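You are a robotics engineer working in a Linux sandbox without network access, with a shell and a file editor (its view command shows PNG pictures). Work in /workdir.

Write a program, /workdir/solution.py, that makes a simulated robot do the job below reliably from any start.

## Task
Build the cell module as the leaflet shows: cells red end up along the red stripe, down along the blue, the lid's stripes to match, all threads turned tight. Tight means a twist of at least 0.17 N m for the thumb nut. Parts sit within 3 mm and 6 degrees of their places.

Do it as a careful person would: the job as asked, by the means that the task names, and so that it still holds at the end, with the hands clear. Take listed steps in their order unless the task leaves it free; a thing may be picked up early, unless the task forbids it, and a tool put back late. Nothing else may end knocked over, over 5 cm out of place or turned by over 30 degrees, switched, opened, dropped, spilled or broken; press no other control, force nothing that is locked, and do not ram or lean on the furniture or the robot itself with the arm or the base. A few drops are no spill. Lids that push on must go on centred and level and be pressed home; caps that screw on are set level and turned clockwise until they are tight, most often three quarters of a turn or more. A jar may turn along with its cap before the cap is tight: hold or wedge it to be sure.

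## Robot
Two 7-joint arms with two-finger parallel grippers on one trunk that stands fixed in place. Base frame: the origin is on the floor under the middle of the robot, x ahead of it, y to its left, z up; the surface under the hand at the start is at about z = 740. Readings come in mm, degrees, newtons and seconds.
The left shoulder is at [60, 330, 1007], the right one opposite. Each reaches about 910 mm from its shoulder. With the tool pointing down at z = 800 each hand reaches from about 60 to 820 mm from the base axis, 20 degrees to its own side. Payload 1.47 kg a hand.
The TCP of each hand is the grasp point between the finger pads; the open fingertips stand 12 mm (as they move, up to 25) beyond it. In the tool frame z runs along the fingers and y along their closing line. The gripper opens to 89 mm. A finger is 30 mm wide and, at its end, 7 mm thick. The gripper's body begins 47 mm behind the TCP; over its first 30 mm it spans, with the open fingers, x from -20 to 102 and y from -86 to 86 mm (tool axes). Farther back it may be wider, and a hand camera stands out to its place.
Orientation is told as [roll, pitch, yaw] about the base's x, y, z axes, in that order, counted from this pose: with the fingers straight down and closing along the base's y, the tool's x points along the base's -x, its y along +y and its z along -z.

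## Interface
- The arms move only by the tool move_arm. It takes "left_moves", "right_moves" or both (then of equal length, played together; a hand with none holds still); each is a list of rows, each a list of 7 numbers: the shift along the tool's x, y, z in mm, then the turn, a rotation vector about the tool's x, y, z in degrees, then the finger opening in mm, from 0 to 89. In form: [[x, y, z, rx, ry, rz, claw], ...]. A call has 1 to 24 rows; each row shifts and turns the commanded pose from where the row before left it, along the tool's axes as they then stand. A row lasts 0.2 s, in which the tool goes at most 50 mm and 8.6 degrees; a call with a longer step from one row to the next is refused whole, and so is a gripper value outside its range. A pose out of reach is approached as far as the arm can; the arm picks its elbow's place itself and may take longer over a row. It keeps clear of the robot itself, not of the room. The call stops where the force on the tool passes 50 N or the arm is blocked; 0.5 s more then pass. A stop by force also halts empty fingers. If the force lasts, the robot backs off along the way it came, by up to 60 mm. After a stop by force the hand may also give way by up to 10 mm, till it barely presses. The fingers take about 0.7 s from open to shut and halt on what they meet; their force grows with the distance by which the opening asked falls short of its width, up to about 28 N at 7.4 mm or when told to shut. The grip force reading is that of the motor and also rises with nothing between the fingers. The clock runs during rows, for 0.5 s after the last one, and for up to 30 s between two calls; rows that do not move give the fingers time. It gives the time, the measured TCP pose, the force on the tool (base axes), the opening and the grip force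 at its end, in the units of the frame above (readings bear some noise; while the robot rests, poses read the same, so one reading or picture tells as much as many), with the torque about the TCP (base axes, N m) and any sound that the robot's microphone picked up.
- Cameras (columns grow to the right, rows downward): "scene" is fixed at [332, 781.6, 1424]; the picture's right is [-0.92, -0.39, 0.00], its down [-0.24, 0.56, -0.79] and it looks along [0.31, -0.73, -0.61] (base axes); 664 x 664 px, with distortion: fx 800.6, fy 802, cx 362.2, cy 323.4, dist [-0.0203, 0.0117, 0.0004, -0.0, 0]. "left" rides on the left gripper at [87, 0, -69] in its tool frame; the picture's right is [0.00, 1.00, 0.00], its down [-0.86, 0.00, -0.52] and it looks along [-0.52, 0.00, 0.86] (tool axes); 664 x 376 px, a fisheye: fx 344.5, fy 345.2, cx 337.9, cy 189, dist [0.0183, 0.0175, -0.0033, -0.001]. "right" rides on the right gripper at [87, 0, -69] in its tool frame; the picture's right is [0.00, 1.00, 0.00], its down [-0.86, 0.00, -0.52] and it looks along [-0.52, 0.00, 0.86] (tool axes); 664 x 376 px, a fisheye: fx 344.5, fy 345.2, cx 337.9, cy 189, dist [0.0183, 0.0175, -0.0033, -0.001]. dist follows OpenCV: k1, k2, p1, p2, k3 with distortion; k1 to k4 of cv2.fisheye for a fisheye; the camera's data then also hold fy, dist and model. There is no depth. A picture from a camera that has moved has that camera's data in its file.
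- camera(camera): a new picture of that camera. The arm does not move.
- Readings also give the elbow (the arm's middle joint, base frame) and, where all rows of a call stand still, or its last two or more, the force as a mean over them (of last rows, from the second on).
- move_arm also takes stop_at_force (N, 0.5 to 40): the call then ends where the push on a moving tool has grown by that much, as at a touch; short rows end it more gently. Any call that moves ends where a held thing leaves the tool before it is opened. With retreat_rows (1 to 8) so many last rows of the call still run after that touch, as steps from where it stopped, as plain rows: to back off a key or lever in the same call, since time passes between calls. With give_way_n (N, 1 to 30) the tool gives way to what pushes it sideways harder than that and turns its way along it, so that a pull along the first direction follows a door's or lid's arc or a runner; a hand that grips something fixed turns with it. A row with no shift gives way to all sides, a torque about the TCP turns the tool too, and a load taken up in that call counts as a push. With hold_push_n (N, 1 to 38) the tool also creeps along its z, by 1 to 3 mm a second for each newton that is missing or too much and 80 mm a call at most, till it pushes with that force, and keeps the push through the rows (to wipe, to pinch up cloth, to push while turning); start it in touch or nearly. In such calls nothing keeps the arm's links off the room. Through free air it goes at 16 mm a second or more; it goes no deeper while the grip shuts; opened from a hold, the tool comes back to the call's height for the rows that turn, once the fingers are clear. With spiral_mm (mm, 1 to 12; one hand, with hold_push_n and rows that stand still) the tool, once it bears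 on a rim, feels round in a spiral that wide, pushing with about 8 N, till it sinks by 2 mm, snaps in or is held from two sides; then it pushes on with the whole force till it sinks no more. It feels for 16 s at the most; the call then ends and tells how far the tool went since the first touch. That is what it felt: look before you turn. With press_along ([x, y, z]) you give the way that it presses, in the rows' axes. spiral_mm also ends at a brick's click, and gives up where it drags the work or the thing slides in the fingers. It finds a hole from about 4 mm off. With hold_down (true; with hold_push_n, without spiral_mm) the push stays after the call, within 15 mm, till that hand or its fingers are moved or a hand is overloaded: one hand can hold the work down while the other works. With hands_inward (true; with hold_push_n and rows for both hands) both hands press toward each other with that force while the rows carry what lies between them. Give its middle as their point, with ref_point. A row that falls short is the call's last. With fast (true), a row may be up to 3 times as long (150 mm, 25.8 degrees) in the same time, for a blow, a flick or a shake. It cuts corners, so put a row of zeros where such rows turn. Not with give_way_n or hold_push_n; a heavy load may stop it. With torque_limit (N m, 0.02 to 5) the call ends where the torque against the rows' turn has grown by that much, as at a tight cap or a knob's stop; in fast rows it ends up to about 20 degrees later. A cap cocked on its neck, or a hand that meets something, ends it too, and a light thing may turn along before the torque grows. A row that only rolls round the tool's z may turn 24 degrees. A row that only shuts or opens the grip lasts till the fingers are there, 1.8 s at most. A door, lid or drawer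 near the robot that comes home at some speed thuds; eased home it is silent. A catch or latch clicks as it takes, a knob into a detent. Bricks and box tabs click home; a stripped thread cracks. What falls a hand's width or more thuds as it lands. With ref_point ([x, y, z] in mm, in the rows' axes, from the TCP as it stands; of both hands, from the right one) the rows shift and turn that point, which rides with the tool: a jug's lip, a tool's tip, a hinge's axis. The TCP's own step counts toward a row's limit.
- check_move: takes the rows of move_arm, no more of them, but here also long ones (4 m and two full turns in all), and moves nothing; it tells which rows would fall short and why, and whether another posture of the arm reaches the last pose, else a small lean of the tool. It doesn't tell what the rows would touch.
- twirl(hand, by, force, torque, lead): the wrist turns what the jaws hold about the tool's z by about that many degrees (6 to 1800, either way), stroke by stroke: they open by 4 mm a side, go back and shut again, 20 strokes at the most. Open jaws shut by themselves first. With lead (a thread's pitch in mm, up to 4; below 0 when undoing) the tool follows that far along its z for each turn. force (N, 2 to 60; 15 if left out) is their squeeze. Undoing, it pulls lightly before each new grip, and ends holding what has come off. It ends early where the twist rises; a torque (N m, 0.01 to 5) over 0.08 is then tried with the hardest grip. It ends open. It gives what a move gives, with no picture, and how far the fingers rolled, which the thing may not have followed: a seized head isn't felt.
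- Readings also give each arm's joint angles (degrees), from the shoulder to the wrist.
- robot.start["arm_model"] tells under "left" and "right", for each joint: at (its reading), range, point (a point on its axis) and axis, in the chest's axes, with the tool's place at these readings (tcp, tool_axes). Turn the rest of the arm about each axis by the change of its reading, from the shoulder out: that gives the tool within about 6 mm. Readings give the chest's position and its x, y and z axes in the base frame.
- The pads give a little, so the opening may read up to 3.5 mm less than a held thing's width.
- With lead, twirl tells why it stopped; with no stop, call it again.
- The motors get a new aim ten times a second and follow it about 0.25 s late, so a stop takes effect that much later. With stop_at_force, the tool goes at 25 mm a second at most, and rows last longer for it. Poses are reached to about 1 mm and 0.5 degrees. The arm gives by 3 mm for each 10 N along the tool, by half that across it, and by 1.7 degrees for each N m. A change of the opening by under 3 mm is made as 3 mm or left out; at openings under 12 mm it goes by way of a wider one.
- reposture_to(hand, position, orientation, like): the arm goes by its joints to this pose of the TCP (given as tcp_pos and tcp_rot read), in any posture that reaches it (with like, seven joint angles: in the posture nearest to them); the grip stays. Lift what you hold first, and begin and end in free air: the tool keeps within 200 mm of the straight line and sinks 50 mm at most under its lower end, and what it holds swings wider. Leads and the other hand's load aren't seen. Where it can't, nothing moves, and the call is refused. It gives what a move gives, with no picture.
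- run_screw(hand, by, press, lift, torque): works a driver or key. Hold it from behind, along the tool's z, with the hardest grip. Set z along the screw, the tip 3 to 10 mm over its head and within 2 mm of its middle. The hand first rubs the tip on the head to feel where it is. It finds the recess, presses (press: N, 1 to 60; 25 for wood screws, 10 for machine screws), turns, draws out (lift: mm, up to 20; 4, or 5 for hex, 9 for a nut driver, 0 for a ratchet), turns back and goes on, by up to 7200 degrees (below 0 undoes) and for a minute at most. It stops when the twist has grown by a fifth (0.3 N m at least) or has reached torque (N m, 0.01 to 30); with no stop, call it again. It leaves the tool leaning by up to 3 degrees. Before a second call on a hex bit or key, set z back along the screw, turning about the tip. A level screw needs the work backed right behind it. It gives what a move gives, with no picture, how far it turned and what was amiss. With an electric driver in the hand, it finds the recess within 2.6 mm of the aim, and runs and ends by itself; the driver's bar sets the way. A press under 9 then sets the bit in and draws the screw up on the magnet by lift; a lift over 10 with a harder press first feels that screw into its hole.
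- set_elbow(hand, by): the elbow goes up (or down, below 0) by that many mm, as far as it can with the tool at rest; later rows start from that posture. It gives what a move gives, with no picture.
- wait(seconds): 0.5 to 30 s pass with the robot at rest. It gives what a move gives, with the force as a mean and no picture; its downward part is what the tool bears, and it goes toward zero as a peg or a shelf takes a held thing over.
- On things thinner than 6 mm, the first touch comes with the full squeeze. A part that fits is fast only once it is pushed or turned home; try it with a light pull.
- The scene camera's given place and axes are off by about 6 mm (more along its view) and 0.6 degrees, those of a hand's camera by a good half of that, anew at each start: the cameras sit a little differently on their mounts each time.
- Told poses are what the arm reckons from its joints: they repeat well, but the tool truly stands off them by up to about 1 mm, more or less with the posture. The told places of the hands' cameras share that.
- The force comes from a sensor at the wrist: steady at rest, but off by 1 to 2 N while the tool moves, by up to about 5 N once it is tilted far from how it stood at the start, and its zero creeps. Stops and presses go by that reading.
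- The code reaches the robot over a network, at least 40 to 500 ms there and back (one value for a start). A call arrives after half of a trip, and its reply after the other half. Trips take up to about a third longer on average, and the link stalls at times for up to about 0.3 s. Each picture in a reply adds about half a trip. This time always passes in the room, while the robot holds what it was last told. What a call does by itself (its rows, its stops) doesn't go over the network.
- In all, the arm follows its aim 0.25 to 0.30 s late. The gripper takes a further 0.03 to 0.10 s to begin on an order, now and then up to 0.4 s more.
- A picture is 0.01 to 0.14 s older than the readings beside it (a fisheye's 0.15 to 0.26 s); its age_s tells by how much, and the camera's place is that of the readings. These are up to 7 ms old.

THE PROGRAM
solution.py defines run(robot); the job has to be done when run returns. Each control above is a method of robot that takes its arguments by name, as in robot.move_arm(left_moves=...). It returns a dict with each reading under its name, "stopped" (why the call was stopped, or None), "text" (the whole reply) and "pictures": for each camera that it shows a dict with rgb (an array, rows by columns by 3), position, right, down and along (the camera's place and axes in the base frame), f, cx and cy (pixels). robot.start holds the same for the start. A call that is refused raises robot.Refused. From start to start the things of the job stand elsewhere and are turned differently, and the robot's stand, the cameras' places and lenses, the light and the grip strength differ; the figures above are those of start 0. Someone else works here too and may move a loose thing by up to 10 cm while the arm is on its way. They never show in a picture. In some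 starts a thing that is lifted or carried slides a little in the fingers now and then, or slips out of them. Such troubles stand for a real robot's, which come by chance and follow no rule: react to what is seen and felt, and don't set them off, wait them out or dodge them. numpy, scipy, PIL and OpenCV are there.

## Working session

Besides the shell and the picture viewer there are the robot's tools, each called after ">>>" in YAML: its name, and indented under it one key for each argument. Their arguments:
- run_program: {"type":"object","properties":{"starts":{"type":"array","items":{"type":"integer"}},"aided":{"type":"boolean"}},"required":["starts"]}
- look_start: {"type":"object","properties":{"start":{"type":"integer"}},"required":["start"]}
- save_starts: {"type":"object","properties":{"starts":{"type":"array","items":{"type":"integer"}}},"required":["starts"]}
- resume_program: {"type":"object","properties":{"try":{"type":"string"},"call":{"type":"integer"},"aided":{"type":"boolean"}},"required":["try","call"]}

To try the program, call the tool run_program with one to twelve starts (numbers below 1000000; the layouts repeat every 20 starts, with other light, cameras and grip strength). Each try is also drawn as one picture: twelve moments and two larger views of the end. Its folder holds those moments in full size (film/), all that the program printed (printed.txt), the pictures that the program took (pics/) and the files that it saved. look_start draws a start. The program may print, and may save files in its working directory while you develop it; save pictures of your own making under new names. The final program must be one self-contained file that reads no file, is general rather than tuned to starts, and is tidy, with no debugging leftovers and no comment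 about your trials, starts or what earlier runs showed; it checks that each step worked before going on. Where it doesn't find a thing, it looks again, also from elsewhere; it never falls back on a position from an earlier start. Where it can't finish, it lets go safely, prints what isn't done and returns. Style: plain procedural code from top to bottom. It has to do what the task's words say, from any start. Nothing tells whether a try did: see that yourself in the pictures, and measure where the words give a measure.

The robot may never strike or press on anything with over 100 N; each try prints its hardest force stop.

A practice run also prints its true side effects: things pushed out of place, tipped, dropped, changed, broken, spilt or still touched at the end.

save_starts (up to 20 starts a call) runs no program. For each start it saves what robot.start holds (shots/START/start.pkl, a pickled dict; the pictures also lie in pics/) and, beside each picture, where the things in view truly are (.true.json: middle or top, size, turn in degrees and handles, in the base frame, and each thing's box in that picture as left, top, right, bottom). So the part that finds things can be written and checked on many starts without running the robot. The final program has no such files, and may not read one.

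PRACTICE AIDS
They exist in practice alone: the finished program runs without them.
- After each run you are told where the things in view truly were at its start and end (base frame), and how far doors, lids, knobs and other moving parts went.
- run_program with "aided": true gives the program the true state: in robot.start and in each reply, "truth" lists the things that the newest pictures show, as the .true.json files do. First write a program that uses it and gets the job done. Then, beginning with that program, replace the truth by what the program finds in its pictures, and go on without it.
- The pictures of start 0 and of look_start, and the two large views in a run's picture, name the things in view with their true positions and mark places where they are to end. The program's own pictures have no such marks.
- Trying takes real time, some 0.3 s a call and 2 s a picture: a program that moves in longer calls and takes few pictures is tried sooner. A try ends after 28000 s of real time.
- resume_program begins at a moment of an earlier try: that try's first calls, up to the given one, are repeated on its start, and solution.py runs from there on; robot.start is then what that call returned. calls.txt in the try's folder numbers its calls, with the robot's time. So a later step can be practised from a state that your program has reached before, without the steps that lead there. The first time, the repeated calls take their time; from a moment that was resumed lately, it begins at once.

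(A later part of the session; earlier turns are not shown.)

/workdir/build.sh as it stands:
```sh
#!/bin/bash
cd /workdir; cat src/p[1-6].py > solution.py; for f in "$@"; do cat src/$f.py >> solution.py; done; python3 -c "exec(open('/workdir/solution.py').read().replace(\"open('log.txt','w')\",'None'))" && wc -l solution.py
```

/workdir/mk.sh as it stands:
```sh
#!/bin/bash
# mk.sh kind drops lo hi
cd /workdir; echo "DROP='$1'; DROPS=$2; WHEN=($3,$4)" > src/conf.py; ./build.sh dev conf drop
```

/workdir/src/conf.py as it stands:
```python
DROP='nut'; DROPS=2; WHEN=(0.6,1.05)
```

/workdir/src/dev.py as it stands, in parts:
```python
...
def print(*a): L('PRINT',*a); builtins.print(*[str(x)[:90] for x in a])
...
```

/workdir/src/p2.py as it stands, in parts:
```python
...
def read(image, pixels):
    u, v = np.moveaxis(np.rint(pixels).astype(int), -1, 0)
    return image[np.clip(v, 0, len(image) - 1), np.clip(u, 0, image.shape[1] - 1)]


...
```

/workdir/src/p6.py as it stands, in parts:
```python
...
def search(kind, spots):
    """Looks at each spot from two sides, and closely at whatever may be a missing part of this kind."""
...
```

>>> run_program:
  starts: [207,210,211,212,213,214,215,216,217,218,219]

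```text
start 207: the program ran to its end; ended at 1084 s after 420 calls; force stops 0; side effects: none; picture: runs/026_start207/film.png
truly, at the start (base frame, mm): battery cell middle [356.0, 312.0, 772.0], turned 100.0 degrees; battery cell middle [584.0, 362.0, 778.0], turned -82.0 degrees; battery cell middle [589.0, 322.0, 778.0], turned -82.0 degrees; battery cell middle [410.0, 65.0, 772.0], turned 26.0 degrees; battery cell middle [630.0, 408.0, 778.0], turned -82.0 degrees; battery cell middle [635.0, 369.0, 778.0], turned -82.0 degrees; battery cell middle [641.0, 329.0, 778.0], turned -82.0 degrees; battery cell middle [666.0, 69.0, 772.0], turned -71.0 degrees; protection board middle [535.0, -110.0, 766.0], turned -77.0 degrees; contact lid middle [614.0, -245.0, 752.0], turned -82.0 degrees; thumb nut middle [703.0, -5.0, 746.0], turned -67.0 degrees; thumb nut middle [391.0, -68.0, 746.0], turned -157.0 degrees; board rest middle [535.0, -110.0, 748.0], turned -77.0 degrees; cell frame middle [550.0, 80.0, 788.0], turned -90.0 degrees; cell block middle [612.0, 345.0, 751.0], turned -82.0 degrees; module leaflet middle [845.0, 9.0, 873.0], turned -91.0 degrees
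truly, at the end (base frame, mm): battery cell middle [523.0, 92.0, 779.0], turned 51.0 degrees; battery cell middle [523.0, 69.0, 779.0], turned 26.0 degrees; battery cell middle [577.0, 46.0, 779.0], turned -141.0 degrees; battery cell middle [522.0, 115.0, 779.0], turned -82.0 degrees; battery cell middle [522.0, 46.0, 779.0], turned -71.0 degrees; protection board middle [550.0, 81.0, 768.0], turned -91.0 degrees; contact lid middle [549.0, 81.0, 824.0], turned -90.0 degrees; thumb nut middle [550.0, 142.0, 824.0], turned -90.0 degrees; thumb nut middle [549.0, 20.0, 824.0], turned -179.0 degrees; scrap tray middle [490.0, -650.0, 754.0], turned -90.0 degrees; cell block middle [610.0, 345.0, 751.0], turned -82.0 degrees
setback: stopped in row 5 (left hand): the held thing left the tool; the commanded pose is
setback: the fingers did not close on the red cell
the cell module is built
built 12 cpu 28

start 210: the program ran to its end; ended at 833 s after 303 calls; force stops 0; side effects: none; picture: runs/026_start210/film.png
truly, at the start (base frame, mm): battery cell middle [368.0, 237.0, 772.0], turned 84.0 degrees; battery cell middle [529.0, 301.0, 778.0], turned -87.0 degrees; battery cell middle [531.0, 261.0, 778.0], turned -87.0 degrees; battery cell middle [387.0, 191.0, 772.0], turned 6.0 degrees; battery cell middle [579.0, 344.0, 778.0], turned -87.0 degrees; battery cell middle [772.0, 244.0, 772.0], turned 39.0 degrees; battery cell middle [583.0, 264.0, 778.0], turned -87.0 degrees; battery cell middle [641.0, 120.0, 772.0], turned 169.0 degrees; protection board middle [390.0, -30.0, 766.0], turned -114.0 degrees; contact lid middle [653.0, -264.0, 752.0], turned 85.0 degrees; thumb nut middle [452.0, -226.0, 746.0], turned -154.0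 degrees; thumb nut middle [388.0, -286.0, 746.0], turned -92.0 degrees; board rest middle [390.0, -30.0, 748.0], turned -114.0 degrees; cell frame middle [550.0, 30.0, 788.0], turned -90.0 degrees; cell block middle [556.0, 282.0, 751.0], turned -87.0 degrees
truly, at the end (base frame, mm): battery cell middle [523.0, 18.0, 779.0], turned 83.0 degrees; battery cell middle [577.0, -5.0, 779.0], turned -87.0 degrees; battery cell middle [577.0, 18.0, 779.0], turned -86.0 degrees; battery cell middle [523.0, 42.0, 779.0], turned 8.0 degrees; battery cell middle [577.0, 41.0, 779.0], turned -88.0 degrees; battery cell middle [524.0, 65.0, 779.0], turned 126.0 degrees; battery cell middle [577.0, 64.0, 779.0], turned -88.0 degrees; battery cell middle [523.0, -5.0, 779.0], turned 169.0 degrees; protection board middle [550.0, 30.0, 768.0], turned -91.0 degrees; contact lid middle [551.0, 30.0, 824.0], turned -90.0 degrees; thumb nut middle [549.0, -31.0, 824.0], turned -179.0 degrees; thumb nut middle [551.0, 91.0, 824.0], turned -142.0 degrees; cell block middle [555.0, 282.0, 751.0], turned -87.0 degrees; scrap tray middle [490.0, -700.0, 754.0], turned -90.0 degrees
the cell module is built
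built 12 cpu 16

start 211: the program ran to its end; ended at 990 s after 379 calls; force stops 0; side effects: none; picture: runs/026_start211/film.png
truly, at the start (base frame, mm): battery cell middle [382.0, 211.0, 772.0], turned 94.0 degrees; battery cell middle [526.0, 268.0, 778.0], turned -81.0 degrees; battery cell middle [532.0, 228.0, 778.0], turned -81.0 degrees; battery cell middle [428.0, 129.0, 772.0], turned 81.0 degrees; battery cell middle [572.0, 315.0, 778.0], turned -81.0 degrees; battery cell middle [662.0, 295.0, 772.0], turned -73.0 degrees; battery cell middle [584.0, 236.0, 778.0], turned -81.0 degrees; battery cell middle [645.0, 62.0, 772.0], turned -153.0 degrees; protection board middle [481.0, -171.0, 766.0], turned -104.0 degrees; contact lid middle [604.0, -209.0, 752.0], turned -92.0 degrees; thumb nut middle [477.0, -356.0, 746.0], turned -168.0 degrees; thumb nut middle [705.0, -280.0, 746.0], turned 111.0 degrees; board rest middle [481.0, -171.0, 748.0], turned -104.0 degrees; cell frame middle [550.0, -20.0, 788.0], turned -90.0 degrees; cell block middle [555.0, 252.0, 751.0], turned -81.0 degrees
truly, at the end (base frame, mm): battery cell middle [523.0, -31.0, 779.0], turned 94.0 degrees; battery cell middle [577.0, -54.0, 779.0], turned -81.0 degrees; battery cell middle [577.0, -31.0, 779.0], turned -82.0 degrees; battery cell middle [523.0, -8.0, 779.0], turned 81.0 degrees; battery cell middle [577.0, -8.0, 779.0], turned -77.0 degrees; battery cell middle [523.0, -54.0, 779.0], turned -74.0 degrees; battery cell middle [577.0, 15.0, 779.0], turned -82.0 degrees; battery cell middle [523.0, 15.0, 779.0], turned -153.0 degrees; protection board middle [550.0, -20.0, 768.0], turned 90.0 degrees; contact lid middle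 [550.0, -19.0, 824.0], turned -90.0 degrees; thumb nut middle [550.0, -81.0, 824.0], turned 155.0 degrees; thumb nut middle [550.0, 41.0, 824.0], turned 85.0 degrees; cell block middle [555.0, 252.0, 751.0], turned -81.0 degrees; board rest middle [480.0, -171.0, 748.0], turned -104.0 degrees; scrap tray middle [490.0, -750.0, 754.0], turned -90.0 degrees
setback: the board has slid in the fingers
setback: stopped in row 4 (left hand): the held thing left the tool; the commanded pose is
setback: stopped in row 4 (right hand): the held thing left the tool; the commanded pose i
the cell module is built
built 12 cpu 22

start 212: the program ran to its end; ended at 873 s after 309 calls; force stops 0; side effects: none; picture: runs/026_start212/film.png
truly, at the start (base frame, mm): battery cell middle [484.0, 157.0, 772.0], turned 105.0 degrees; battery cell middle [559.0, 162.0, 778.0], turned -99.0 degrees; battery cell middle [552.0, 122.0, 778.0], turned -99.0 degrees; battery cell middle [460.0, 55.0, 772.0], turned -27.0 degrees; battery cell middle [616.0, 193.0, 778.0], turned -99.0 degrees; battery cell middle [761.0, 125.0, 772.0], turned -93.0 degrees; battery cell middle [604.0, 114.0, 778.0], turned -99.0 degrees; battery cell middle [724.0, -64.0, 772.0], turned 45.0 degrees; protection board middle [527.0, -275.0, 766.0], turned -104.0 degrees; contact lid middle [647.0, -382.0, 752.0], turned -3.0 degrees; thumb nut middle [596.0, -230.0, 746.0], turned -64.0 degrees; thumb nut middle [420.0, -270.0, 746.0], turned 14.0 degrees; cell block middle [581.0, 138.0, 751.0], turned -99.0 degrees; cell frame middle [600.0, -70.0, 788.0], turned -90.0 degrees; board rest middle [527.0, -275.0, 748.0], turned -104.0 degrees
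truly, at the end (base frame, mm): battery cell middle [572.0, -59.0, 779.0], turned 105.0 degrees; battery cell middle [626.0, -82.0, 779.0], turned -69.0 degrees; battery cell middle [626.0, -59.0, 779.0], turned -99.0 degrees; battery cell middle [572.0, -36.0, 779.0], turned -27.0 degrees; battery cell middle [626.0, -36.0, 779.0], turned -98.0 degrees; battery cell middle [572.0, -105.0, 779.0], turned -152.0 degrees; battery cell middle [626.0, -105.0, 779.0], turned 157.0 degrees; battery cell middle [572.0, -82.0, 779.0], turned 105.0 degrees; protection board middle [599.0, -70.0, 768.0], turned -90.0 degrees; contact lid middle [599.0, -70.0, 824.0], turned -90.0 degrees; thumb nut middle [599.0, -131.0, 824.0], turned -82.0 degrees; thumb nut middle [600.0, -9.0, 824.0], turned -9.0 degrees; cell frame middle [600.0, -70.0, 788.0], turned -90.0 degrees; board rest middle [526.0, -275.0, 748.0], turned -104.0 degrees; cell block middle [580.0, 137.0, 751.0], turned -99.0 degrees; module leaflet middle [928.0, -65.0, 873.0], turned -84.0 degrees
the cell module is built
built 12 cpu 17

start 213: the program ran to its end; ended at 1026 s after 389 calls; force stops 0; side effects: none; picture: runs/026_start213/film.png
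truly, at the start (base frame, mm): battery cell middle [723.0, 461.0, 772.0], turned -10.0 degrees; battery cell middle [571.0, 265.0, 778.0], turned -82.0 degrees; battery cell middle [577.0, 226.0, 778.0], turned -82.0 degrees; battery cell middle [542.0, 30.0, 772.0], turned 8.0 degrees; battery cell middle [618.0, 312.0, 778.0], turned -82.0 degrees; battery cell middle [748.0, 269.0, 772.0], turned -170.0 degrees; battery cell middle [628.0, 233.0, 778.0], turned -82.0 degrees; battery cell middle [786.0, -9.0, 772.0], turned 35.0 degrees; protection board middle [614.0, -175.0, 766.0], turned -66.0 degrees; contact lid middle [758.0, -202.0, 752.0], turned -86.0 degrees; thumb nut middle [531.0, -226.0, 746.0], turned 36.0 degrees; thumb nut middle [445.0, -87.0, 746.0], turned -98.0 degrees; cell block middle [600.0, 249.0, 751.0], turned -82.0 degrees; board rest middle [614.0, -175.0, 748.0], turned -66.0 degrees; cell frame middle [650.0, 30.0, 788.0], turned -90.0 degrees
truly, at the end (base frame, mm): battery cell middle [623.0, 19.0, 779.0], turned -10.0 degrees; battery cell middle [623.0, -4.0, 779.0], turned 8.0 degrees; battery cell middle [623.0, 42.0, 779.0], turned -170.0 degrees; battery cell middle [677.0, 65.0, 779.0], turned -82.0 degrees; battery cell middle [623.0, 65.0, 779.0], turned 95.0 degrees; contact lid middle [650.0, 30.0, 824.0], turned -90.0 degrees; thumb nut middle [650.0, 91.0, 824.0], turned 8.0 degrees; thumb nut middle [650.0, -31.0, 824.0], turned 28.0 degrees; cell block middle [598.0, 249.0, 751.0], turned -82.0 degrees; scrap tray middle [590.0, -700.0, 754.0], turned -90.0 degrees
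setback: stopped in row 5 (right hand): the held thing left the tool; the commanded pose i
the cell module is built
built 12 cpu 25

start 214: the program ran to its end; ended at 892 s after 316 calls; force stops 0; side effects: none; picture: runs/026_start214/film.png
truly, at the start (base frame, mm): battery cell middle [625.0, 344.0, 772.0], turned 30.0 degrees; battery cell middle [621.0, 225.0, 778.0], turned -89.0 degrees; battery cell middle [622.0, 185.0, 778.0], turned -89.0 degrees; battery cell middle [623.0, 145.0, 778.0], turned -89.0 degrees; battery cell middle [673.0, 266.0, 778.0], turned -89.0 degrees; battery cell middle [673.0, 226.0, 778.0], turned -89.0 degrees; battery cell middle [674.0, 186.0, 778.0], turned -89.0 degrees; battery cell middle [675.0, 73.0, 772.0], turned -138.0 degrees; protection board middle [543.0, -270.0, 766.0], turned -102.0 degrees; contact lid middle [675.0, -263.0, 752.0], turned 101.0 degrees; thumb nut middle [455.0, -245.0, 746.0], turned -109.0 degrees; thumb nut middle [410.0, -128.0, 746.0], turned 80.0 degrees; cell frame middle [600.0, -70.0, 788.0], turned -90.0 degrees; board rest middle [543.0, -270.0, 748.0], turned -102.0 degrees; cell block middle [648.0, 206.0, 751.0], turned -89.0 degrees
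truly, at the end (base frame, mm): battery cell middle [573.0, -104.0, 779.0], turned 30.0 degrees; battery cell middle [627.0, -59.0, 779.0], turned -89.0 degrees; battery cell middle [627.0, -105.0, 779.0], turned -90.0 degrees; battery cell middle [572.0, -58.0, 779.0], turned -89.0 degrees; battery cell middle [627.0, -36.0, 779.0], turned -29.0 degrees; battery cell middle [573.0, -82.0, 779.0], turned -90.0 degrees; battery cell middle [627.0, -82.0, 779.0], turned -89.0 degrees; battery cell middle [573.0, -36.0, 779.0], turned -140.0 degrees; protection board middle [600.0, -70.0, 768.0], turned -90.0 degrees; contact lid middle [600.0, -70.0, 824.0], turned -90.0 degrees; thumb nut middle [600.0, -131.0, 824.0], turned -150.0 degrees; thumb nut middle [600.0, -9.0, 824.0], turned 53.0 degrees; board rest middle [542.0, -270.0, 748.0], turned -102.0 degrees
setback: the nut does not stand between the fingers as it should
the cell module is built
built 12 cpu 18

start 215: the program ran to its end; ended at 784 s after 298 calls; force stops 0; side effects: none; picture: runs/026_start215/film.png
truly, at the start (base frame, mm): battery cell middle [454.0, 296.0, 772.0], turned 59.0 degrees; battery cell middle [539.0, 261.0, 778.0], turned -86.0 degrees; battery cell middle [542.0, 221.0, 778.0], turned -86.0 degrees; battery cell middle [484.0, 106.0, 772.0], turned -148.0 degrees; battery cell middle [588.0, 305.0, 778.0], turned -86.0 degrees; battery cell middle [694.0, 155.0, 772.0], turned 115.0 degrees; battery cell middle [594.0, 225.0, 778.0], turned -86.0 degrees; battery cell middle [436.0, 41.0, 772.0], turned 68.0 degrees; protection board middle [494.0, -185.0, 766.0], turned -100.0 degrees; contact lid middle [627.0, -170.0, 752.0], turned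 14.0 degrees; thumb nut middle [341.0, -51.0, 746.0], turned 70.0 degrees; thumb nut middle [534.0, -430.0, 746.0], turned -12.0 degrees; cell frame middle [550.0, -20.0, 788.0], turned -90.0 degrees; board rest middle [494.0, -185.0, 748.0], turned -100.0 degrees; cell block middle [566.0, 243.0, 751.0], turned -86.0 degrees; module leaflet middle [837.0, -67.0, 873.0], turned -94.0 degrees
truly, at the end (base frame, mm): battery cell middle [523.0, 14.0, 779.0], turned 59.0 degrees; battery cell middle [577.0, -55.0, 779.0], turned -86.0 degrees; battery cell middle [577.0, -32.0, 779.0], turned -85.0 degrees; battery cell middle [523.0, -31.0, 779.0], turned -148.0 degrees; battery cell middle [577.0, -9.0, 779.0], turned -81.0 degrees; battery cell middle [523.0, -55.0, 779.0], turned 114.0 degrees; battery cell middle [577.0, 14.0, 779.0], turned -85.0 degrees; battery cell middle [523.0, -9.0, 779.0], turned 69.0 degrees; protection board middle [550.0, -20.0, 768.0], turned -90.0 degrees; contact lid middle [550.0, -20.0, 824.0], turned -90.0 degrees; thumb nut middle [550.0, -81.0, 824.0], turned 43.0 degrees; thumb nut middle [550.0, 41.0, 824.0], turned -35.0 degrees; cell block middle [566.0, 243.0, 751.0], turned -85.0 degrees; board rest middle [494.0, -185.0, 748.0], turned -100.0 degrees; scrap tray middle [490.0, -750.0, 754.0], turned -90.0 degrees
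the cell module is built
built 12 cpu 17

start 216: the program ran to its end; ended at 862 s after 294 calls; force stops 0; side effects: none; picture: runs/026_start216/film.png
truly, at the start (base frame, mm): battery cell middle [416.0, 234.0, 772.0], turned 24.0 degrees; battery cell middle [514.0, 235.0, 778.0], turned -90.0 degrees; battery cell middle [514.0, 195.0, 778.0], turned -90.0 degrees; battery cell middle [408.0, 163.0, 772.0], turned 31.0 degrees; battery cell middle [566.0, 275.0, 778.0], turned -90.0 degrees; battery cell middle [664.0, 175.0, 772.0], turned -80.0 degrees; battery cell middle [566.0, 195.0, 778.0], turned -90.0 degrees; battery cell middle [692.0, -62.0, 772.0], turned 158.0 degrees; protection board middle [397.0, -102.0, 766.0], turned -118.0 degrees; contact lid middle [607.0, -285.0, 752.0], turned -109.0 degrees; thumb nut middle [407.0, 31.0, 746.0], turned -69.0 degrees; thumb nut middle [486.0, -314.0, 746.0], turned 29.0 degrees; board rest middle [397.0, -102.0, 748.0], turned -118.0 degrees; cell block middle [540.0, 215.0, 751.0], turned -90.0 degrees; cell frame middle [550.0, -20.0, 788.0], turned -90.0 degrees
truly, at the end (base frame, mm): battery cell middle [523.0, -31.0, 779.0], turned 24.0 degrees; battery cell middle [577.0, -55.0, 779.0], turned -90.0 degrees; battery cell middle [577.0, -32.0, 779.0], turned -82.0 degrees; battery cell middle [523.0, -9.0, 779.0], turned 31.0 degrees; battery cell middle [577.0, 15.0, 779.0], turned -90.0 degrees; battery cell middle [523.0, -55.0, 779.0], turned -80.0 degrees; battery cell middle [577.0, -8.0, 779.0], turned -90.0 degrees; battery cell middle [523.0, 15.0, 779.0], turned 82.0 degrees; protection board middle [550.0, -20.0, 768.0], turned -90.0 degrees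; contact lid middle [550.0, -19.0, 824.0], turned -91.0 degrees; thumb nut middle [550.0, -81.0, 824.0], turned -101.0 degrees; thumb nut middle [550.0, 41.0, 824.0], turned 3.0 degrees; cell block middle [538.0, 215.0, 751.0], turned -90.0 degrees; scrap tray middle [490.0, -750.0, 754.0], turned -90.0 degrees
the cell module is built
built 12 cpu 17

start 217: the program ran to its end; ended at 1000 s after 375 calls; force stops 0; side effects: none; picture: runs/026_start217/film.png
truly, at the start (base frame, mm): battery cell middle [457.0, 328.0, 772.0], turned -18.0 degrees; battery cell middle [706.0, 317.0, 778.0], turned -95.0 degrees; battery cell middle [702.0, 277.0, 778.0], turned -95.0 degrees; battery cell middle [482.0, 37.0, 772.0], turned 152.0 degrees; battery cell middle [761.0, 352.0, 778.0], turned -95.0 degrees; battery cell middle [758.0, 312.0, 778.0], turned -95.0 degrees; battery cell middle [754.0, 272.0, 778.0], turned -95.0 degrees; battery cell middle [816.0, 113.0, 772.0], turned -115.0 degrees; protection board middle [569.0, -188.0, 766.0], turned -98.0 degrees; contact lid middle [712.0, -216.0, 752.0], turned -81.0 degrees; thumb nut middle [806.0, -214.0, 746.0], turned 40.0 degrees; thumb nut middle [437.0, -186.0, 746.0], turned -155.0 degrees; board rest middle [569.0, -188.0, 748.0], turned -98.0 degrees; cell frame middle [650.0, 30.0, 788.0], turned -90.0 degrees
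truly, at the end (base frame, mm): battery cell middle [623.0, 42.0, 779.0], turned -21.0 degrees; battery cell middle [623.0, 65.0, 779.0], turned -10.0 degrees; contact lid middle [650.0, 30.0, 824.0], turned -90.0 degrees; thumb nut middle [650.0, 91.0, 824.0], turned 11.0 degrees; thumb nut middle [649.0, -31.0, 824.0], turned 172.0 degrees; board rest middle [568.0, -188.0, 748.0], turned -98.0 degrees
setback: stopped in row 3 (left hand): the held thing left the tool; the commanded pose is
the cell module is built
built 12 cpu 21

start 218: the program ran to its end; ended at 881 s after 349 calls; force stops 0; side effects: none; picture: runs/026_start218/film.png
truly, at the start (base frame, mm): battery cell middle [464.0, 204.0, 772.0], turned 13.0 degrees; battery cell middle [510.0, 168.0, 778.0], turned -69.0 degrees; battery cell middle [525.0, 131.0, 778.0], turned -69.0 degrees; battery cell middle [373.0, -180.0, 772.0], turned 16.0 degrees; battery cell middle [544.0, 224.0, 778.0], turned -69.0 degrees; battery cell middle [702.0, 185.0, 772.0], turned 29.0 degrees; battery cell middle [573.0, 150.0, 778.0], turned -69.0 degrees; battery cell middle [697.0, 33.0, 772.0], turned 44.0 degrees; protection board middle [461.0, -224.0, 766.0], turned -71.0 degrees; contact lid middle [652.0, -284.0, 752.0], turned -85.0 degrees; thumb nut middle [492.0, -464.0, 746.0], turned -62.0 degrees; thumb nut middle [301.0, -302.0, 746.0], turned -24.0 degrees; cell block middle [542.0, 159.0, 751.0], turned -69.0 degrees; board rest middle [461.0, -224.0, 748.0], turned -71.0 degrees; cell frame middle [550.0, -70.0, 788.0], turned -90.0 degrees; enamel mug middle [900.0, -500.0, 780.0], turned -50.0 degrees
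truly, at the end (base frame, mm): battery cell middle [523.0, -105.0, 779.0], turned 13.0 degrees; battery cell middle [577.0, -105.0, 779.0], turned -99.0 degrees; battery cell middle [577.0, -82.0, 779.0], turned -69.0 degrees; battery cell middle [523.0, -82.0, 779.0], turned 15.0 degrees; battery cell middle [577.0, -36.0, 779.0], turned -69.0 degrees; battery cell middle [523.0, -59.0, 779.0], turned 29.0 degrees; battery cell middle [577.0, -59.0, 779.0], turned -84.0 degrees; battery cell middle [523.0, -35.0, 779.0], turned 149.0 degrees; protection board middle [550.0, -70.0, 768.0], turned -90.0 degrees; contact lid middle [551.0, -70.0, 824.0], turned -90.0 degrees; thumb nut middle [550.0, -131.0, 824.0], turned 61.0 degrees; thumb nut middle [550.0, -9.0, 824.0], turned -54.0 degrees; board rest middle [460.0, -224.0, 748.0], turned -72.0 degrees; cell block middle [541.0, 160.0, 751.0], turned -68.0 degrees
setback: the nut has slid in the fingers
the cell module is built
built 12 cpu 17

start 219: the program ran to its end; ended at 854 s after 296 calls; force stops 0; side effects: none; picture: runs/026_start219/film.png
truly, at the start (base frame, mm): battery cell middle [403.0, 391.0, 772.0], turned 87.0 degrees; battery cell middle [514.0, 235.0, 778.0], turned -90.0 degrees; battery cell middle [514.0, 195.0, 778.0], turned -90.0 degrees; battery cell middle [436.0, 30.0, 772.0], turned -116.0 degrees; battery cell middle [566.0, 275.0, 778.0], turned -90.0 degrees; battery cell middle [684.0, 141.0, 772.0], turned -140.0 degrees; battery cell middle [566.0, 195.0, 778.0], turned -90.0 degrees; battery cell middle [662.0, -56.0, 772.0], turned 82.0 degrees; protection board middle [385.0, -115.0, 766.0], turned -65.0 degrees; contact lid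 middle [623.0, -247.0, 752.0], turned -104.0 degrees; thumb nut middle [705.0, -373.0, 746.0], turned 115.0 degrees; thumb nut middle [671.0, -107.0, 746.0], turned 100.0 degrees; board rest middle [385.0, -115.0, 748.0], turned -65.0 degrees; cell frame middle [550.0, -20.0, 788.0], turned -90.0 degrees; cell block middle [540.0, 215.0, 751.0], turned -90.0 degrees; module leaflet middle [842.0, -80.0, 873.0], turned -91.0 degrees
truly, at the end (base frame, mm): battery cell middle [523.0, 15.0, 779.0], turned 87.0 degrees; battery cell middle [577.0, -31.0, 779.0], turned -89.0 degrees; battery cell middle [577.0, -8.0, 779.0], turned -89.0 degrees; battery cell middle [523.0, -8.0, 779.0], turned -116.0 degrees; battery cell middle [577.0, -54.0, 779.0], turned -89.0 degrees; battery cell middle [523.0, -31.0, 779.0], turned -139.0 degrees; battery cell middle [578.0, 15.0, 779.0], turned -89.0 degrees; battery cell middle [523.0, -54.0, 779.0], turned 81.0 degrees; protection board middle [550.0, -20.0, 768.0], turned -90.0 degrees; contact lid middle [550.0, -19.0, 824.0], turned -91.0 degrees; thumb nut middle [550.0, -81.0, 824.0], turned 93.0 degrees; thumb nut middle [551.0, 41.0, 824.0], turned 77.0 degrees; cell block middle [539.0, 215.0, 751.0], turned -90.0 degrees; scrap tray middle [490.0, -750.0, 754.0], turned -90.0 degrees; board rest middle [385.0, -115.0, 748.0], turned -65.0 degrees
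the cell module is built
built 12 cpu 18
```

```bash
cd /workdir; cat > tw.py <<'E'
import sys,glob,re
for r in sorted(glob.glob('runs/%s_*'%sys.argv[1])):
    L=open(r+'/log.txt').read().split('\n'); out=[]
    z=lambda l:float(re.search(r'\[\s*\S+\s+\S+\s+([\d.]+)\s*\] yaw',l)[1])
    for i,l in enumerate(L):
        if "'stop_a': 2.5" in l: out.append('| touch %.1f%s'%(z(l),'' if 'force' in l else '!'))
        if '  twir' in l: out.append('%.0f>%.0f:%s%s'%(z(L[i-1])%100,z(l)%100,l.split()[-1][:-2],'T' if 'torque' in l or 'twist' in l else ''))
    print(r[-3:],' '.join(out))
E
python3 tw.py 026; grep -h twir runs/026*/log.txt | sed 's/.*j3 [-0-9]* //; s/ [0-9.]*$//' | sort | uniq -c
```

```text
207 | touch 841.2 46>48:800 47>46:800 46>47:569T | touch 841.7 47>46:800 47>45:800 47>46:570T
210 | touch 841.2 46>44:800 47>45:800 46>44:602T | touch 841.3 47>44:800 47>44:800 47>46:592T
211 | touch 841.6 47>45:800 47>46:800 48>46:561T | touch 841.7 47>45:800 47>45:800 47>45:578T
212 | touch 841.1 47>45:800 47>44:800 46>45:610T | touch 841.2 47>44:800 46>44:800 47>45:597T
213 | touch 841.5 47>46:800 47>45:800 48>46:590T | touch 841.6 47>45:800 47>46:800 48>45:594T
214 | touch 841.6 48>45:800 47>45:800 47>45:565T | touch 841.6 47>45:800 47>46:800 47>45:564T
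215 | touch 841.0 47>44:800 46>43:800 46>45:548T | touch 841.0 47>44:800 47>44:800 47>44:529T
216 | touch 841.6 48>45:800 47>45:800 47>45:582T | touch 841.8 48>45:800 47>45:800 48>45:582T
217 | touch 841.5 47>45:800 47>45:800 47>46:581T | touch 841.7 48>45:800 47>45:800 48>47:568T
218 | touch 838.6 44>41:800 44>43:800 45>44:573T | touch 839.0 44>41:800 44>42:800 45>44:559T
219 | touch 841.4 47>46:800 47>46:800 47>46:615T | touch 841.5 48>46:800 47>46:800 47>46:800 47>47:250T
     45 
     22 the twist at the wrist rose to the
```

View /workdir/runs/026_start217/film.png

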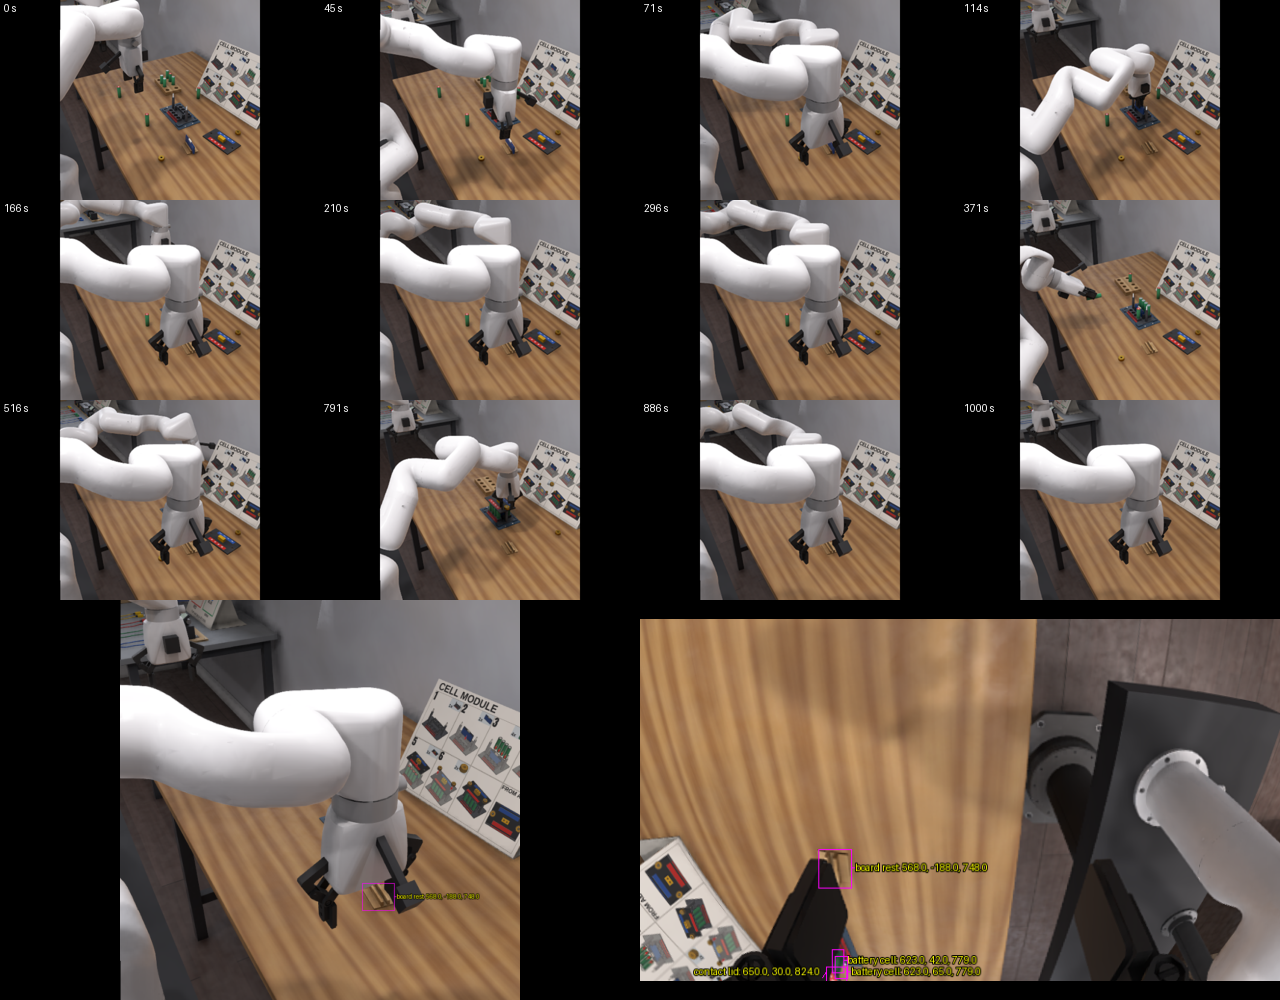

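```bash
cd /workdir; grep -B2 -A3 "'stop_a': 2.5" runs/026_start218/log.txt | cut -c1-150 | head -7; ./mk.sh 'grey cell' 3 0.5 1.25
```

```text
  445 #253   shows p57 nut [547.4  -9.8 822.5] 1.00
  446 #254     move r 3  [547.2 -10.2 866.5] yaw 119 tilt 0.3 w 40.1 F [0.3 0.  0.1] j3 29  
  448 #255     move r 1 {'stop_a': 2.5} [547.4 -10.  838.6] yaw 119 tilt 0.1 w 40.1 F [0.4 0.  0.9] j3 28 the force on the tool changed by a 
  450 #256     move r 3  [547.7  -9.2 844.2] yaw 119 tilt 0.4 w 40.1 F [ 0.  -0.2 -0.1] j3 28  
  451 #257     move r 3  [546.7 -10.2 844. ] yaw 119 tilt 0.1 w 40.1 F [ 0.3 -0.2  0.2] j3 28  
  508 #258     twir r 0 {'by': 800} [548.6  -9.6 840.7] yaw -141 tilt 1.1 w 35.5 F [ 0.  -0.3  0.1] j3 21  800.0
--
1583 solution.py
```

>>> run_program:
  starts: [220,221,222,223,224,225,226,227]
  aided: true

```text
start 220: the program ran to its end; ended at 799 s after 437 calls; force stops 0; side effects: none; picture: runs/027_start220/film.png
truly, at the start (base frame, mm): battery cell middle [707.0, 429.0, 772.0], turned 72.0 degrees; battery cell middle [498.0, 330.0, 778.0], turned -72.0 degrees; battery cell middle [510.0, 292.0, 778.0], turned -72.0 degrees; battery cell middle [504.0, 15.0, 772.0], turned 2.0 degrees; battery cell middle [535.0, 384.0, 778.0], turned -72.0 degrees; battery cell middle [838.0, 261.0, 772.0], turned 108.0 degrees; battery cell middle [560.0, 308.0, 778.0], turned -72.0 degrees; battery cell middle [706.0, -40.0, 772.0], turned -164.0 degrees; protection board middle [551.0, -125.0, 766.0], turned -64.0 degrees; contact lid middle [704.0, -183.0, 752.0], turned 83.0 degrees; thumb nut middle [404.0, -164.0, 746.0], turned -31.0 degrees; thumb nut middle [553.0, 112.0, 746.0], turned -117.0 degrees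; cell block middle [529.0, 319.0, 751.0], turned -72.0 degrees; board rest middle [551.0, -125.0, 748.0], turned -64.0 degrees; cell frame middle [650.0, 80.0, 788.0], turned -90.0 degrees
truly, at the end (base frame, mm): battery cell middle [623.0, 68.0, 779.0], turned 73.0 degrees; battery cell middle [677.0, 114.0, 779.0], turned -171.0 degrees; battery cell middle [677.0, 91.0, 779.0], turned -168.0 degrees; battery cell middle [623.0, 45.0, 779.0], turned -1.0 degrees; battery cell middle [677.0, 68.0, 779.0], turned -15.0 degrees; battery cell middle [623.0, 114.0, 779.0], turned -163.0 degrees; battery cell middle [677.0, 45.0, 779.0], turned -73.0 degrees; battery cell middle [623.0, 91.0, 779.0], turned -135.0 degrees; protection board middle [650.0, 79.0, 768.0], turned -90.0 degrees; contact lid middle [704.0, -183.0, 752.0], turned 83.0 degrees; thumb nut middle [404.0, -164.0, 746.0], turned -31.0 degrees; thumb nut middle [553.0, 112.0, 746.0], turned -117.0 degrees; cell block middle [528.0, 319.0, 751.0], turned -72.0 degrees; scrap tray middle [590.0, -650.0, 754.0], turned -90.0 degrees
setback: dropped by the harness
setback: dropped by the harness
setback: dropped by the harness
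the cell module is built
built 9 cpu 28

start 221: the program ran to its end; ended at 1152 s after 530 calls; force stops 0; side effects: none; picture: runs/027_start221/film.png
truly, at the start (base frame, mm): battery cell middle [576.0, 260.0, 772.0], turned 61.0 degrees; battery cell middle [679.0, 283.0, 778.0], turned -97.0 degrees; battery cell middle [674.0, 244.0, 778.0], turned -97.0 degrees; battery cell middle [669.0, 204.0, 778.0], turned -97.0 degrees; battery cell middle [735.0, 317.0, 778.0], turned -97.0 degrees; battery cell middle [793.0, 201.0, 772.0], turned 23.0 degrees; battery cell middle [725.0, 238.0, 778.0], turned -97.0 degrees; battery cell middle [672.0, 129.0, 772.0], turned 77.0 degrees; protection board middle [552.0, -181.0, 766.0], turned -94.0 degrees; contact lid middle [735.0, -337.0, 752.0], turned 24.0 degrees; thumb nut middle [665.0, -200.0, 746.0], turned 81.0 degrees; thumb nut middle [760.0, -212.0, 746.0], turned -143.0 degrees; board rest middle [552.0, -181.0, 748.0], turned -94.0 degrees; cell block middle [702.0, 260.0, 751.0], turned -97.0 degrees; cell frame middle [700.0, -20.0, 788.0], turned -90.0 degrees
truly, at the end (base frame, mm): battery cell middle [674.0, 15.0, 779.0], turned 61.0 degrees; battery cell middle [728.0, -8.0, 779.0], turned -97.0 degrees; battery cell middle [727.0, -54.0, 779.0], turned -97.0 degrees; battery cell middle [673.0, -9.0, 779.0], turned -97.0 degrees; battery cell middle [727.0, 15.0, 779.0], turned -97.0 degrees; battery cell middle [674.0, -55.0, 779.0], turned -52.0 degrees; battery cell middle [728.0, -31.0, 779.0], turned -97.0 degrees; battery cell middle [674.0, -32.0, 779.0], turned -147.0 degrees; protection board middle [701.0, -20.0, 768.0], turned -90.0 degrees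; contact lid middle [735.0, -337.0, 752.0], turned 24.0 degrees; thumb nut middle [665.0, -200.0, 746.0], turned 81.0 degrees; thumb nut middle [760.0, -212.0, 746.0], turned -143.0 degrees; board rest middle [552.0, -181.0, 748.0], turned -94.0 degrees
setback: dropped by the harness
setback: dropped by the harness
setback: dropped by the harness
the cell module is built
built 9 cpu 34

start 222: the program ran to its end; ended at 771 s after 410 calls; force stops 0; side effects: none; picture: runs/027_start222/film.png
truly, at the start (base frame, mm): battery cell middle [710.0, 287.0, 772.0], turned 33.0 degrees; battery cell middle [594.0, 224.0, 778.0], turned -83.0 degrees; battery cell middle [599.0, 184.0, 778.0], turned -83.0 degrees; battery cell middle [539.0, 169.0, 772.0], turned 120.0 degrees; battery cell middle [641.0, 270.0, 778.0], turned -83.0 degrees; battery cell middle [646.0, 230.0, 778.0], turned -83.0 degrees; battery cell middle [651.0, 190.0, 778.0], turned -83.0 degrees; battery cell middle [731.0, 163.0, 772.0], turned -114.0 degrees; protection board middle [518.0, -211.0, 766.0], turned -68.0 degrees; contact lid middle [715.0, -239.0, 752.0], turned -85.0 degrees; thumb nut middle [781.0, -79.0, 746.0], turned 25.0 degrees; thumb nut middle [786.0, -399.0, 746.0], turned 29.0 degrees; board rest middle [518.0, -211.0, 748.0], turned -68.0 degrees; cell block middle [622.0, 207.0, 751.0], turned -83.0 degrees; cell frame middle [650.0, -20.0, 788.0], turned -90.0 degrees
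truly, at the end (base frame, mm): battery cell middle [623.0, -31.0, 779.0], turned 33.0 degrees; battery cell middle [677.0, -54.0, 779.0], turned -84.0 degrees; battery cell middle [676.0, -31.0, 779.0], turned -78.0 degrees; battery cell middle [622.0, 15.0, 779.0], turned -97.0 degrees; battery cell middle [677.0, 15.0, 779.0], turned -24.0 degrees; battery cell middle [623.0, -8.0, 779.0], turned -84.0 degrees; battery cell middle [677.0, -8.0, 779.0], turned -84.0 degrees; battery cell middle [623.0, -54.0, 779.0], turned -114.0 degrees; protection board middle [650.0, -19.0, 768.0], turned -90.0 degrees; contact lid middle [715.0, -239.0, 752.0], turned -85.0 degrees; thumb nut middle [781.0, -79.0, 746.0], turned 25.0 degrees; thumb nut middle [786.0, -399.0, 746.0], turned 29.0 degrees; board rest middle [517.0, -211.0, 748.0], turned -68.0 degrees
setback: dropped by the harness
setback: dropped by the harness
setback: dropped by the harness
the cell module is built
built 9 cpu 28

start 223: the program ran to its end; ended at 1236 s after 544 calls; force stops 0; side effects: none; picture: runs/027_start223/film.png
truly, at the start (base frame, mm): battery cell middle [413.0, 281.0, 772.0], turned -168.0 degrees; battery cell middle [630.0, 251.0, 778.0], turned -105.0 degrees; battery cell middle [619.0, 212.0, 778.0], turned -105.0 degrees; battery cell middle [449.0, 123.0, 772.0], turned -151.0 degrees; battery cell middle [691.0, 276.0, 778.0], turned -105.0 degrees; battery cell middle [680.0, 237.0, 778.0], turned -105.0 degrees; battery cell middle [670.0, 199.0, 778.0], turned -105.0 degrees; battery cell middle [646.0, -14.0, 772.0], turned 24.0 degrees; protection board middle [383.0, -29.0, 766.0], turned -94.0 degrees; contact lid middle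 [608.0, -153.0, 752.0], turned -92.0 degrees; thumb nut middle [611.0, -313.0, 746.0], turned -119.0 degrees; thumb nut middle [686.0, -258.0, 746.0], turned 179.0 degrees; cell frame middle [550.0, 30.0, 788.0], turned -90.0 degrees; board rest middle [383.0, -29.0, 748.0], turned -94.0 degrees; cell block middle [650.0, 225.0, 751.0], turned -105.0 degrees; module leaflet middle [862.0, -47.0, 873.0], turned -89.0 degrees
truly, at the end (base frame, mm): battery cell middle [523.0, 64.0, 779.0], turned -169.0 degrees; battery cell middle [577.0, 42.0, 779.0], turned -150.0 degrees; battery cell middle [577.0, -5.0, 779.0], turned -153.0 degrees; battery cell middle [523.0, 18.0, 779.0], turned -148.0 degrees; battery cell middle [577.0, 18.0, 779.0], turned -130.0 degrees; battery cell middle [523.0, 42.0, 779.0], turned -105.0 degrees; battery cell middle [577.0, 64.0, 779.0], turned -90.0 degrees; battery cell middle [523.0, -5.0, 779.0], turned 24.0 degrees; protection board middle [550.0, 30.0, 768.0], turned -90.0 degrees; contact lid middle [608.0, -153.0, 752.0], turned -92.0 degrees; thumb nut middle [611.0, -313.0, 746.0], turned -119.0 degrees; thumb nut middle [686.0, -258.0, 746.0], turned 179.0 degrees; scrap tray middle [490.0, -700.0, 754.0], turned -90.0 degrees
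setback: dropped by the harness
setback: stopped in row 4 (right hand): the held thing left the tool; the commanded pose i
setback: dropped by the harness
setback: something keeps the fingers from the grey cell
setback: dropped by the harness
the cell module is built
built 9 cpu 35

start 224: the program ran to its end; ended at 1275 s after 596 calls; force stops 0; side effects: none; picture: runs/027_start224/film.png
truly, at the start (base frame, mm): battery cell middle [635.0, 381.0, 772.0], turned 59.0 degrees; battery cell middle [543.0, 271.0, 778.0], turned -91.0 degrees; battery cell middle [542.0, 231.0, 778.0], turned -91.0 degrees; battery cell middle [452.0, 183.0, 772.0], turned -149.0 degrees; battery cell middle [596.0, 310.0, 778.0], turned -91.0 degrees; battery cell middle [595.0, 270.0, 778.0], turned -91.0 degrees; battery cell middle [594.0, 230.0, 778.0], turned -91.0 degrees; battery cell middle [678.0, 190.0, 772.0], turned 121.0 degrees; protection board middle [557.0, -134.0, 766.0], turned -98.0 degrees; contact lid middle [708.0, -278.0, 752.0], turned 148.0 degrees; thumb nut middle [464.0, 0.0, 746.0], turned 61.0 degrees; thumb nut middle [382.0, -335.0, 746.0], turned 66.0 degrees; board rest middle [557.0, -134.0, 748.0], turned -98.0 degrees; cell frame middle [600.0, 30.0, 788.0], turned -90.0 degrees; cell block middle [569.0, 250.0, 751.0], turned -91.0 degrees; module leaflet middle [815.0, 117.0, 873.0], turned -92.0 degrees
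truly, at the end (base frame, mm): battery cell middle [572.0, 42.0, 779.0], turned 59.0 degrees; battery cell middle [626.0, 18.0, 779.0], turned -91.0 degrees; battery cell middle [626.0, 41.0, 779.0], turned -91.0 degrees; battery cell middle [572.0, -5.0, 779.0], turned 121.0 degrees; battery cell middle [626.0, -4.0, 779.0], turned -151.0 degrees; battery cell middle [572.0, 19.0, 779.0], turned -97.0 degrees; battery cell middle [626.0, 64.0, 779.0], turned 56.0 degrees; battery cell middle [572.0, 65.0, 779.0], turned -164.0 degrees; protection board middle [600.0, 30.0, 768.0], turned -90.0 degrees; contact lid middle [708.0, -278.0, 752.0], turned 148.0 degrees; thumb nut middle [469.0, 13.0, 746.0], turned 70.0 degrees; thumb nut middle [382.0, -335.0, 746.0], turned 66.0 degrees; cell block middle [567.0, 251.0, 751.0], turned -91.0 degrees; scrap tray middle [540.0, -700.0, 754.0], turned -90.0 degrees
setback: dropped by the harness
setback: stopped in row 24 (left hand): the held thing left the tool; the commanded pose i
setback: dropped by the harness
setback: dropped by the harness
setback: the fingers did not close on the red cell
setback: stopped in row 4 (left hand): the held thing left the tool; the commanded pose is
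setback: stopped in row 5 (left hand): the held thing left the tool; the commanded pose is
the cell module is built
built 9 cpu 43

start 225: the program ran to its end; ended at 1122 s after 595 calls; force stops 0; side effects: none; picture: runs/027_start225/film.png
truly, at the start (base frame, mm): battery cell middle [621.0, 208.0, 772.0], turned 72.0 degrees; battery cell middle [439.0, 119.0, 778.0], turned -107.0 degrees; battery cell middle [428.0, 81.0, 778.0], turned -107.0 degrees; battery cell middle [416.0, 43.0, 778.0], turned -107.0 degrees; battery cell middle [501.0, 142.0, 778.0], turned -107.0 degrees; battery cell middle [651.0, 131.0, 772.0], turned -41.0 degrees; battery cell middle [477.0, 66.0, 778.0], turned -107.0 degrees; battery cell middle [646.0, -121.0, 772.0], turned -104.0 degrees; protection board middle [526.0, -323.0, 766.0], turned -65.0 degrees; contact lid middle [665.0, -330.0, 752.0], turned 168.0 degrees; thumb nut middle [351.0, -200.0, 746.0], turned 42.0 degrees; thumb nut middle [502.0, -434.0, 746.0], turned 149.0 degrees; board rest middle [526.0, -323.0, 748.0], turned -65.0 degrees; cell block middle [458.0, 93.0, 751.0], turned -107.0 degrees; cell frame middle [550.0, -120.0, 788.0], turned -90.0 degrees; module leaflet middle [816.0, -38.0, 873.0], turned -91.0 degrees
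truly, at the end (base frame, mm): battery cell middle [524.0, -109.0, 779.0], turned -32.0 degrees; battery cell middle [577.0, -131.0, 779.0], turned -109.0 degrees; battery cell middle [578.0, -155.0, 779.0], turned -105.0 degrees; battery cell middle [524.0, -86.0, 779.0], turned -102.0 degrees; battery cell middle [578.0, -86.0, 779.0], turned -30.0 degrees; battery cell middle [524.0, -132.0, 779.0], turned -41.0 degrees; battery cell middle [578.0, -109.0, 779.0], turned -38.0 degrees; battery cell middle [523.0, -155.0, 779.0], turned -106.0 degrees; protection board middle [550.0, -121.0, 768.0], turned -90.0 degrees; contact lid middle [665.0, -330.0, 752.0], turned 168.0 degrees; thumb nut middle [351.0, -200.0, 746.0], turned 42.0 degrees; thumb nut middle [502.0, -434.0, 746.0], turned 149.0 degrees; board rest middle [526.0, -323.0, 748.0], turned -66.0 degrees
setback: dropped by the harness
setback: dropped by the harness
setback: dropped by the harness
setback: stopped in row 1 (left hand): the held thing left the tool; the commanded pose is
setback: stopped in row 5 (left hand): the held thing left the tool; the commanded pose is
the cell module is built
built 9 cpu 41

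start 226: the program ran to its end; ended at 830 s after 436 calls; force stops 0; side effects: none; picture: runs/027_start226/film.png
truly, at the start (base frame, mm): battery cell middle [673.0, 386.0, 772.0], turned 43.0 degrees; battery cell middle [539.0, 275.0, 778.0], turned -85.0 degrees; battery cell middle [542.0, 235.0, 778.0], turned -85.0 degrees; battery cell middle [378.0, 139.0, 772.0], turned 15.0 degrees; battery cell middle [587.0, 319.0, 778.0], turned -85.0 degrees; battery cell middle [652.0, 268.0, 772.0], turned 170.0 degrees; battery cell middle [594.0, 240.0, 778.0], turned -85.0 degrees; battery cell middle [644.0, 87.0, 772.0], turned 71.0 degrees; protection board middle [530.0, -167.0, 766.0], turned -104.0 degrees; contact lid middle [624.0, -196.0, 752.0], turned 88.0 degrees; thumb nut middle [400.0, -107.0, 746.0], turned 46.0 degrees; thumb nut middle [511.0, -294.0, 746.0], turned 20.0 degrees; board rest middle [530.0, -167.0, 748.0], turned -104.0 degrees; cell frame middle [550.0, 30.0, 788.0], turned -90.0 degrees; cell block middle [566.0, 257.0, 751.0], turned -85.0 degrees
truly, at the end (base frame, mm): battery cell middle [523.0, 42.0, 779.0], turned 43.0 degrees; battery cell middle [578.0, 19.0, 779.0], turned -85.0 degrees; battery cell middle [578.0, -4.0, 779.0], turned -85.0 degrees; battery cell middle [524.0, -4.0, 779.0], turned -46.0 degrees; battery cell middle [578.0, 65.0, 779.0], turned -85.0 degrees; battery cell middle [523.0, 18.0, 779.0], turned 170.0 degrees; battery cell middle [578.0, 42.0, 779.0], turned 42.0 degrees; battery cell middle [524.0, 65.0, 779.0], turned 70.0 degrees; protection board middle [551.0, 30.0, 768.0], turned -90.0 degrees; contact lid middle [624.0, -196.0, 752.0], turned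 88.0 degrees; thumb nut middle [400.0, -107.0, 746.0], turned 46.0 degrees; thumb nut middle [511.0, -294.0, 746.0], turned 20.0 degrees; cell block middle [565.0, 257.0, 751.0], turned -85.0 degrees; scrap tray middle [490.0, -700.0, 754.0], turned -90.0 degrees; board rest middle [530.0, -167.0, 748.0], turned -104.0 degrees
setback: dropped by the harness
setback: dropped by the harness
setback: dropped by the harness
the cell module is built
built 9 cpu 32

start 227: the program ran to its end; ended at 863 s after 481 calls; force stops 0; side effects: none; picture: runs/027_start227/film.png
truly, at the start (base frame, mm): battery cell middle [356.0, 312.0, 772.0], turned 100.0 degrees; battery cell middle [584.0, 361.0, 778.0], turned -82.0 degrees; battery cell middle [590.0, 322.0, 778.0], turned -82.0 degrees; battery cell middle [410.0, 64.0, 772.0], turned 26.0 degrees; battery cell middle [630.0, 408.0, 778.0], turned -82.0 degrees; battery cell middle [635.0, 369.0, 778.0], turned -82.0 degrees; battery cell middle [641.0, 329.0, 778.0], turned -82.0 degrees; battery cell middle [666.0, 68.0, 772.0], turned -71.0 degrees; protection board middle [535.0, -110.0, 766.0], turned -77.0 degrees; contact lid middle [614.0, -246.0, 752.0], turned -82.0 degrees; thumb nut middle [703.0, -5.0, 746.0], turned -67.0 degrees; thumb nut middle [391.0, -68.0, 746.0], turned -157.0 degrees; board rest middle [535.0, -110.0, 748.0], turned -77.0 degrees; cell frame middle [550.0, 80.0, 788.0], turned -90.0 degrees; cell block middle [612.0, 345.0, 751.0], turned -82.0 degrees; module leaflet middle [845.0, 8.0, 873.0], turned -91.0 degrees
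truly, at the end (base frame, mm): battery cell middle [522.0, 46.0, 779.0], turned 101.0 degrees; battery cell middle [576.0, 69.0, 779.0], turned -67.0 degrees; battery cell middle [576.0, 92.0, 779.0], turned -82.0 degrees; battery cell middle [522.0, 92.0, 779.0], turned 26.0 degrees; battery cell middle [577.0, 46.0, 779.0], turned -141.0 degrees; battery cell middle [522.0, 69.0, 779.0], turned -81.0 degrees; battery cell middle [576.0, 115.0, 779.0], turned -3.0 degrees; battery cell middle [522.0, 115.0, 779.0], turned -71.0 degrees; protection board middle [549.0, 81.0, 768.0], turned -90.0 degrees; contact lid middle [614.0, -246.0, 752.0], turned -82.0 degrees; thumb nut middle [703.0, -5.0, 746.0], turned -67.0 degrees; thumb nut middle [391.0, -68.0, 746.0], turned -157.0 degrees; scrap tray middle [490.0, -650.0, 754.0], turned -90.0 degrees; cell block middle [612.0, 345.0, 751.0], turned -82.0 degrees
setback: dropped by the harness
setback: dropped by the harness
setback: dropped by the harness
the cell module is built
built 9 cpu 31
```

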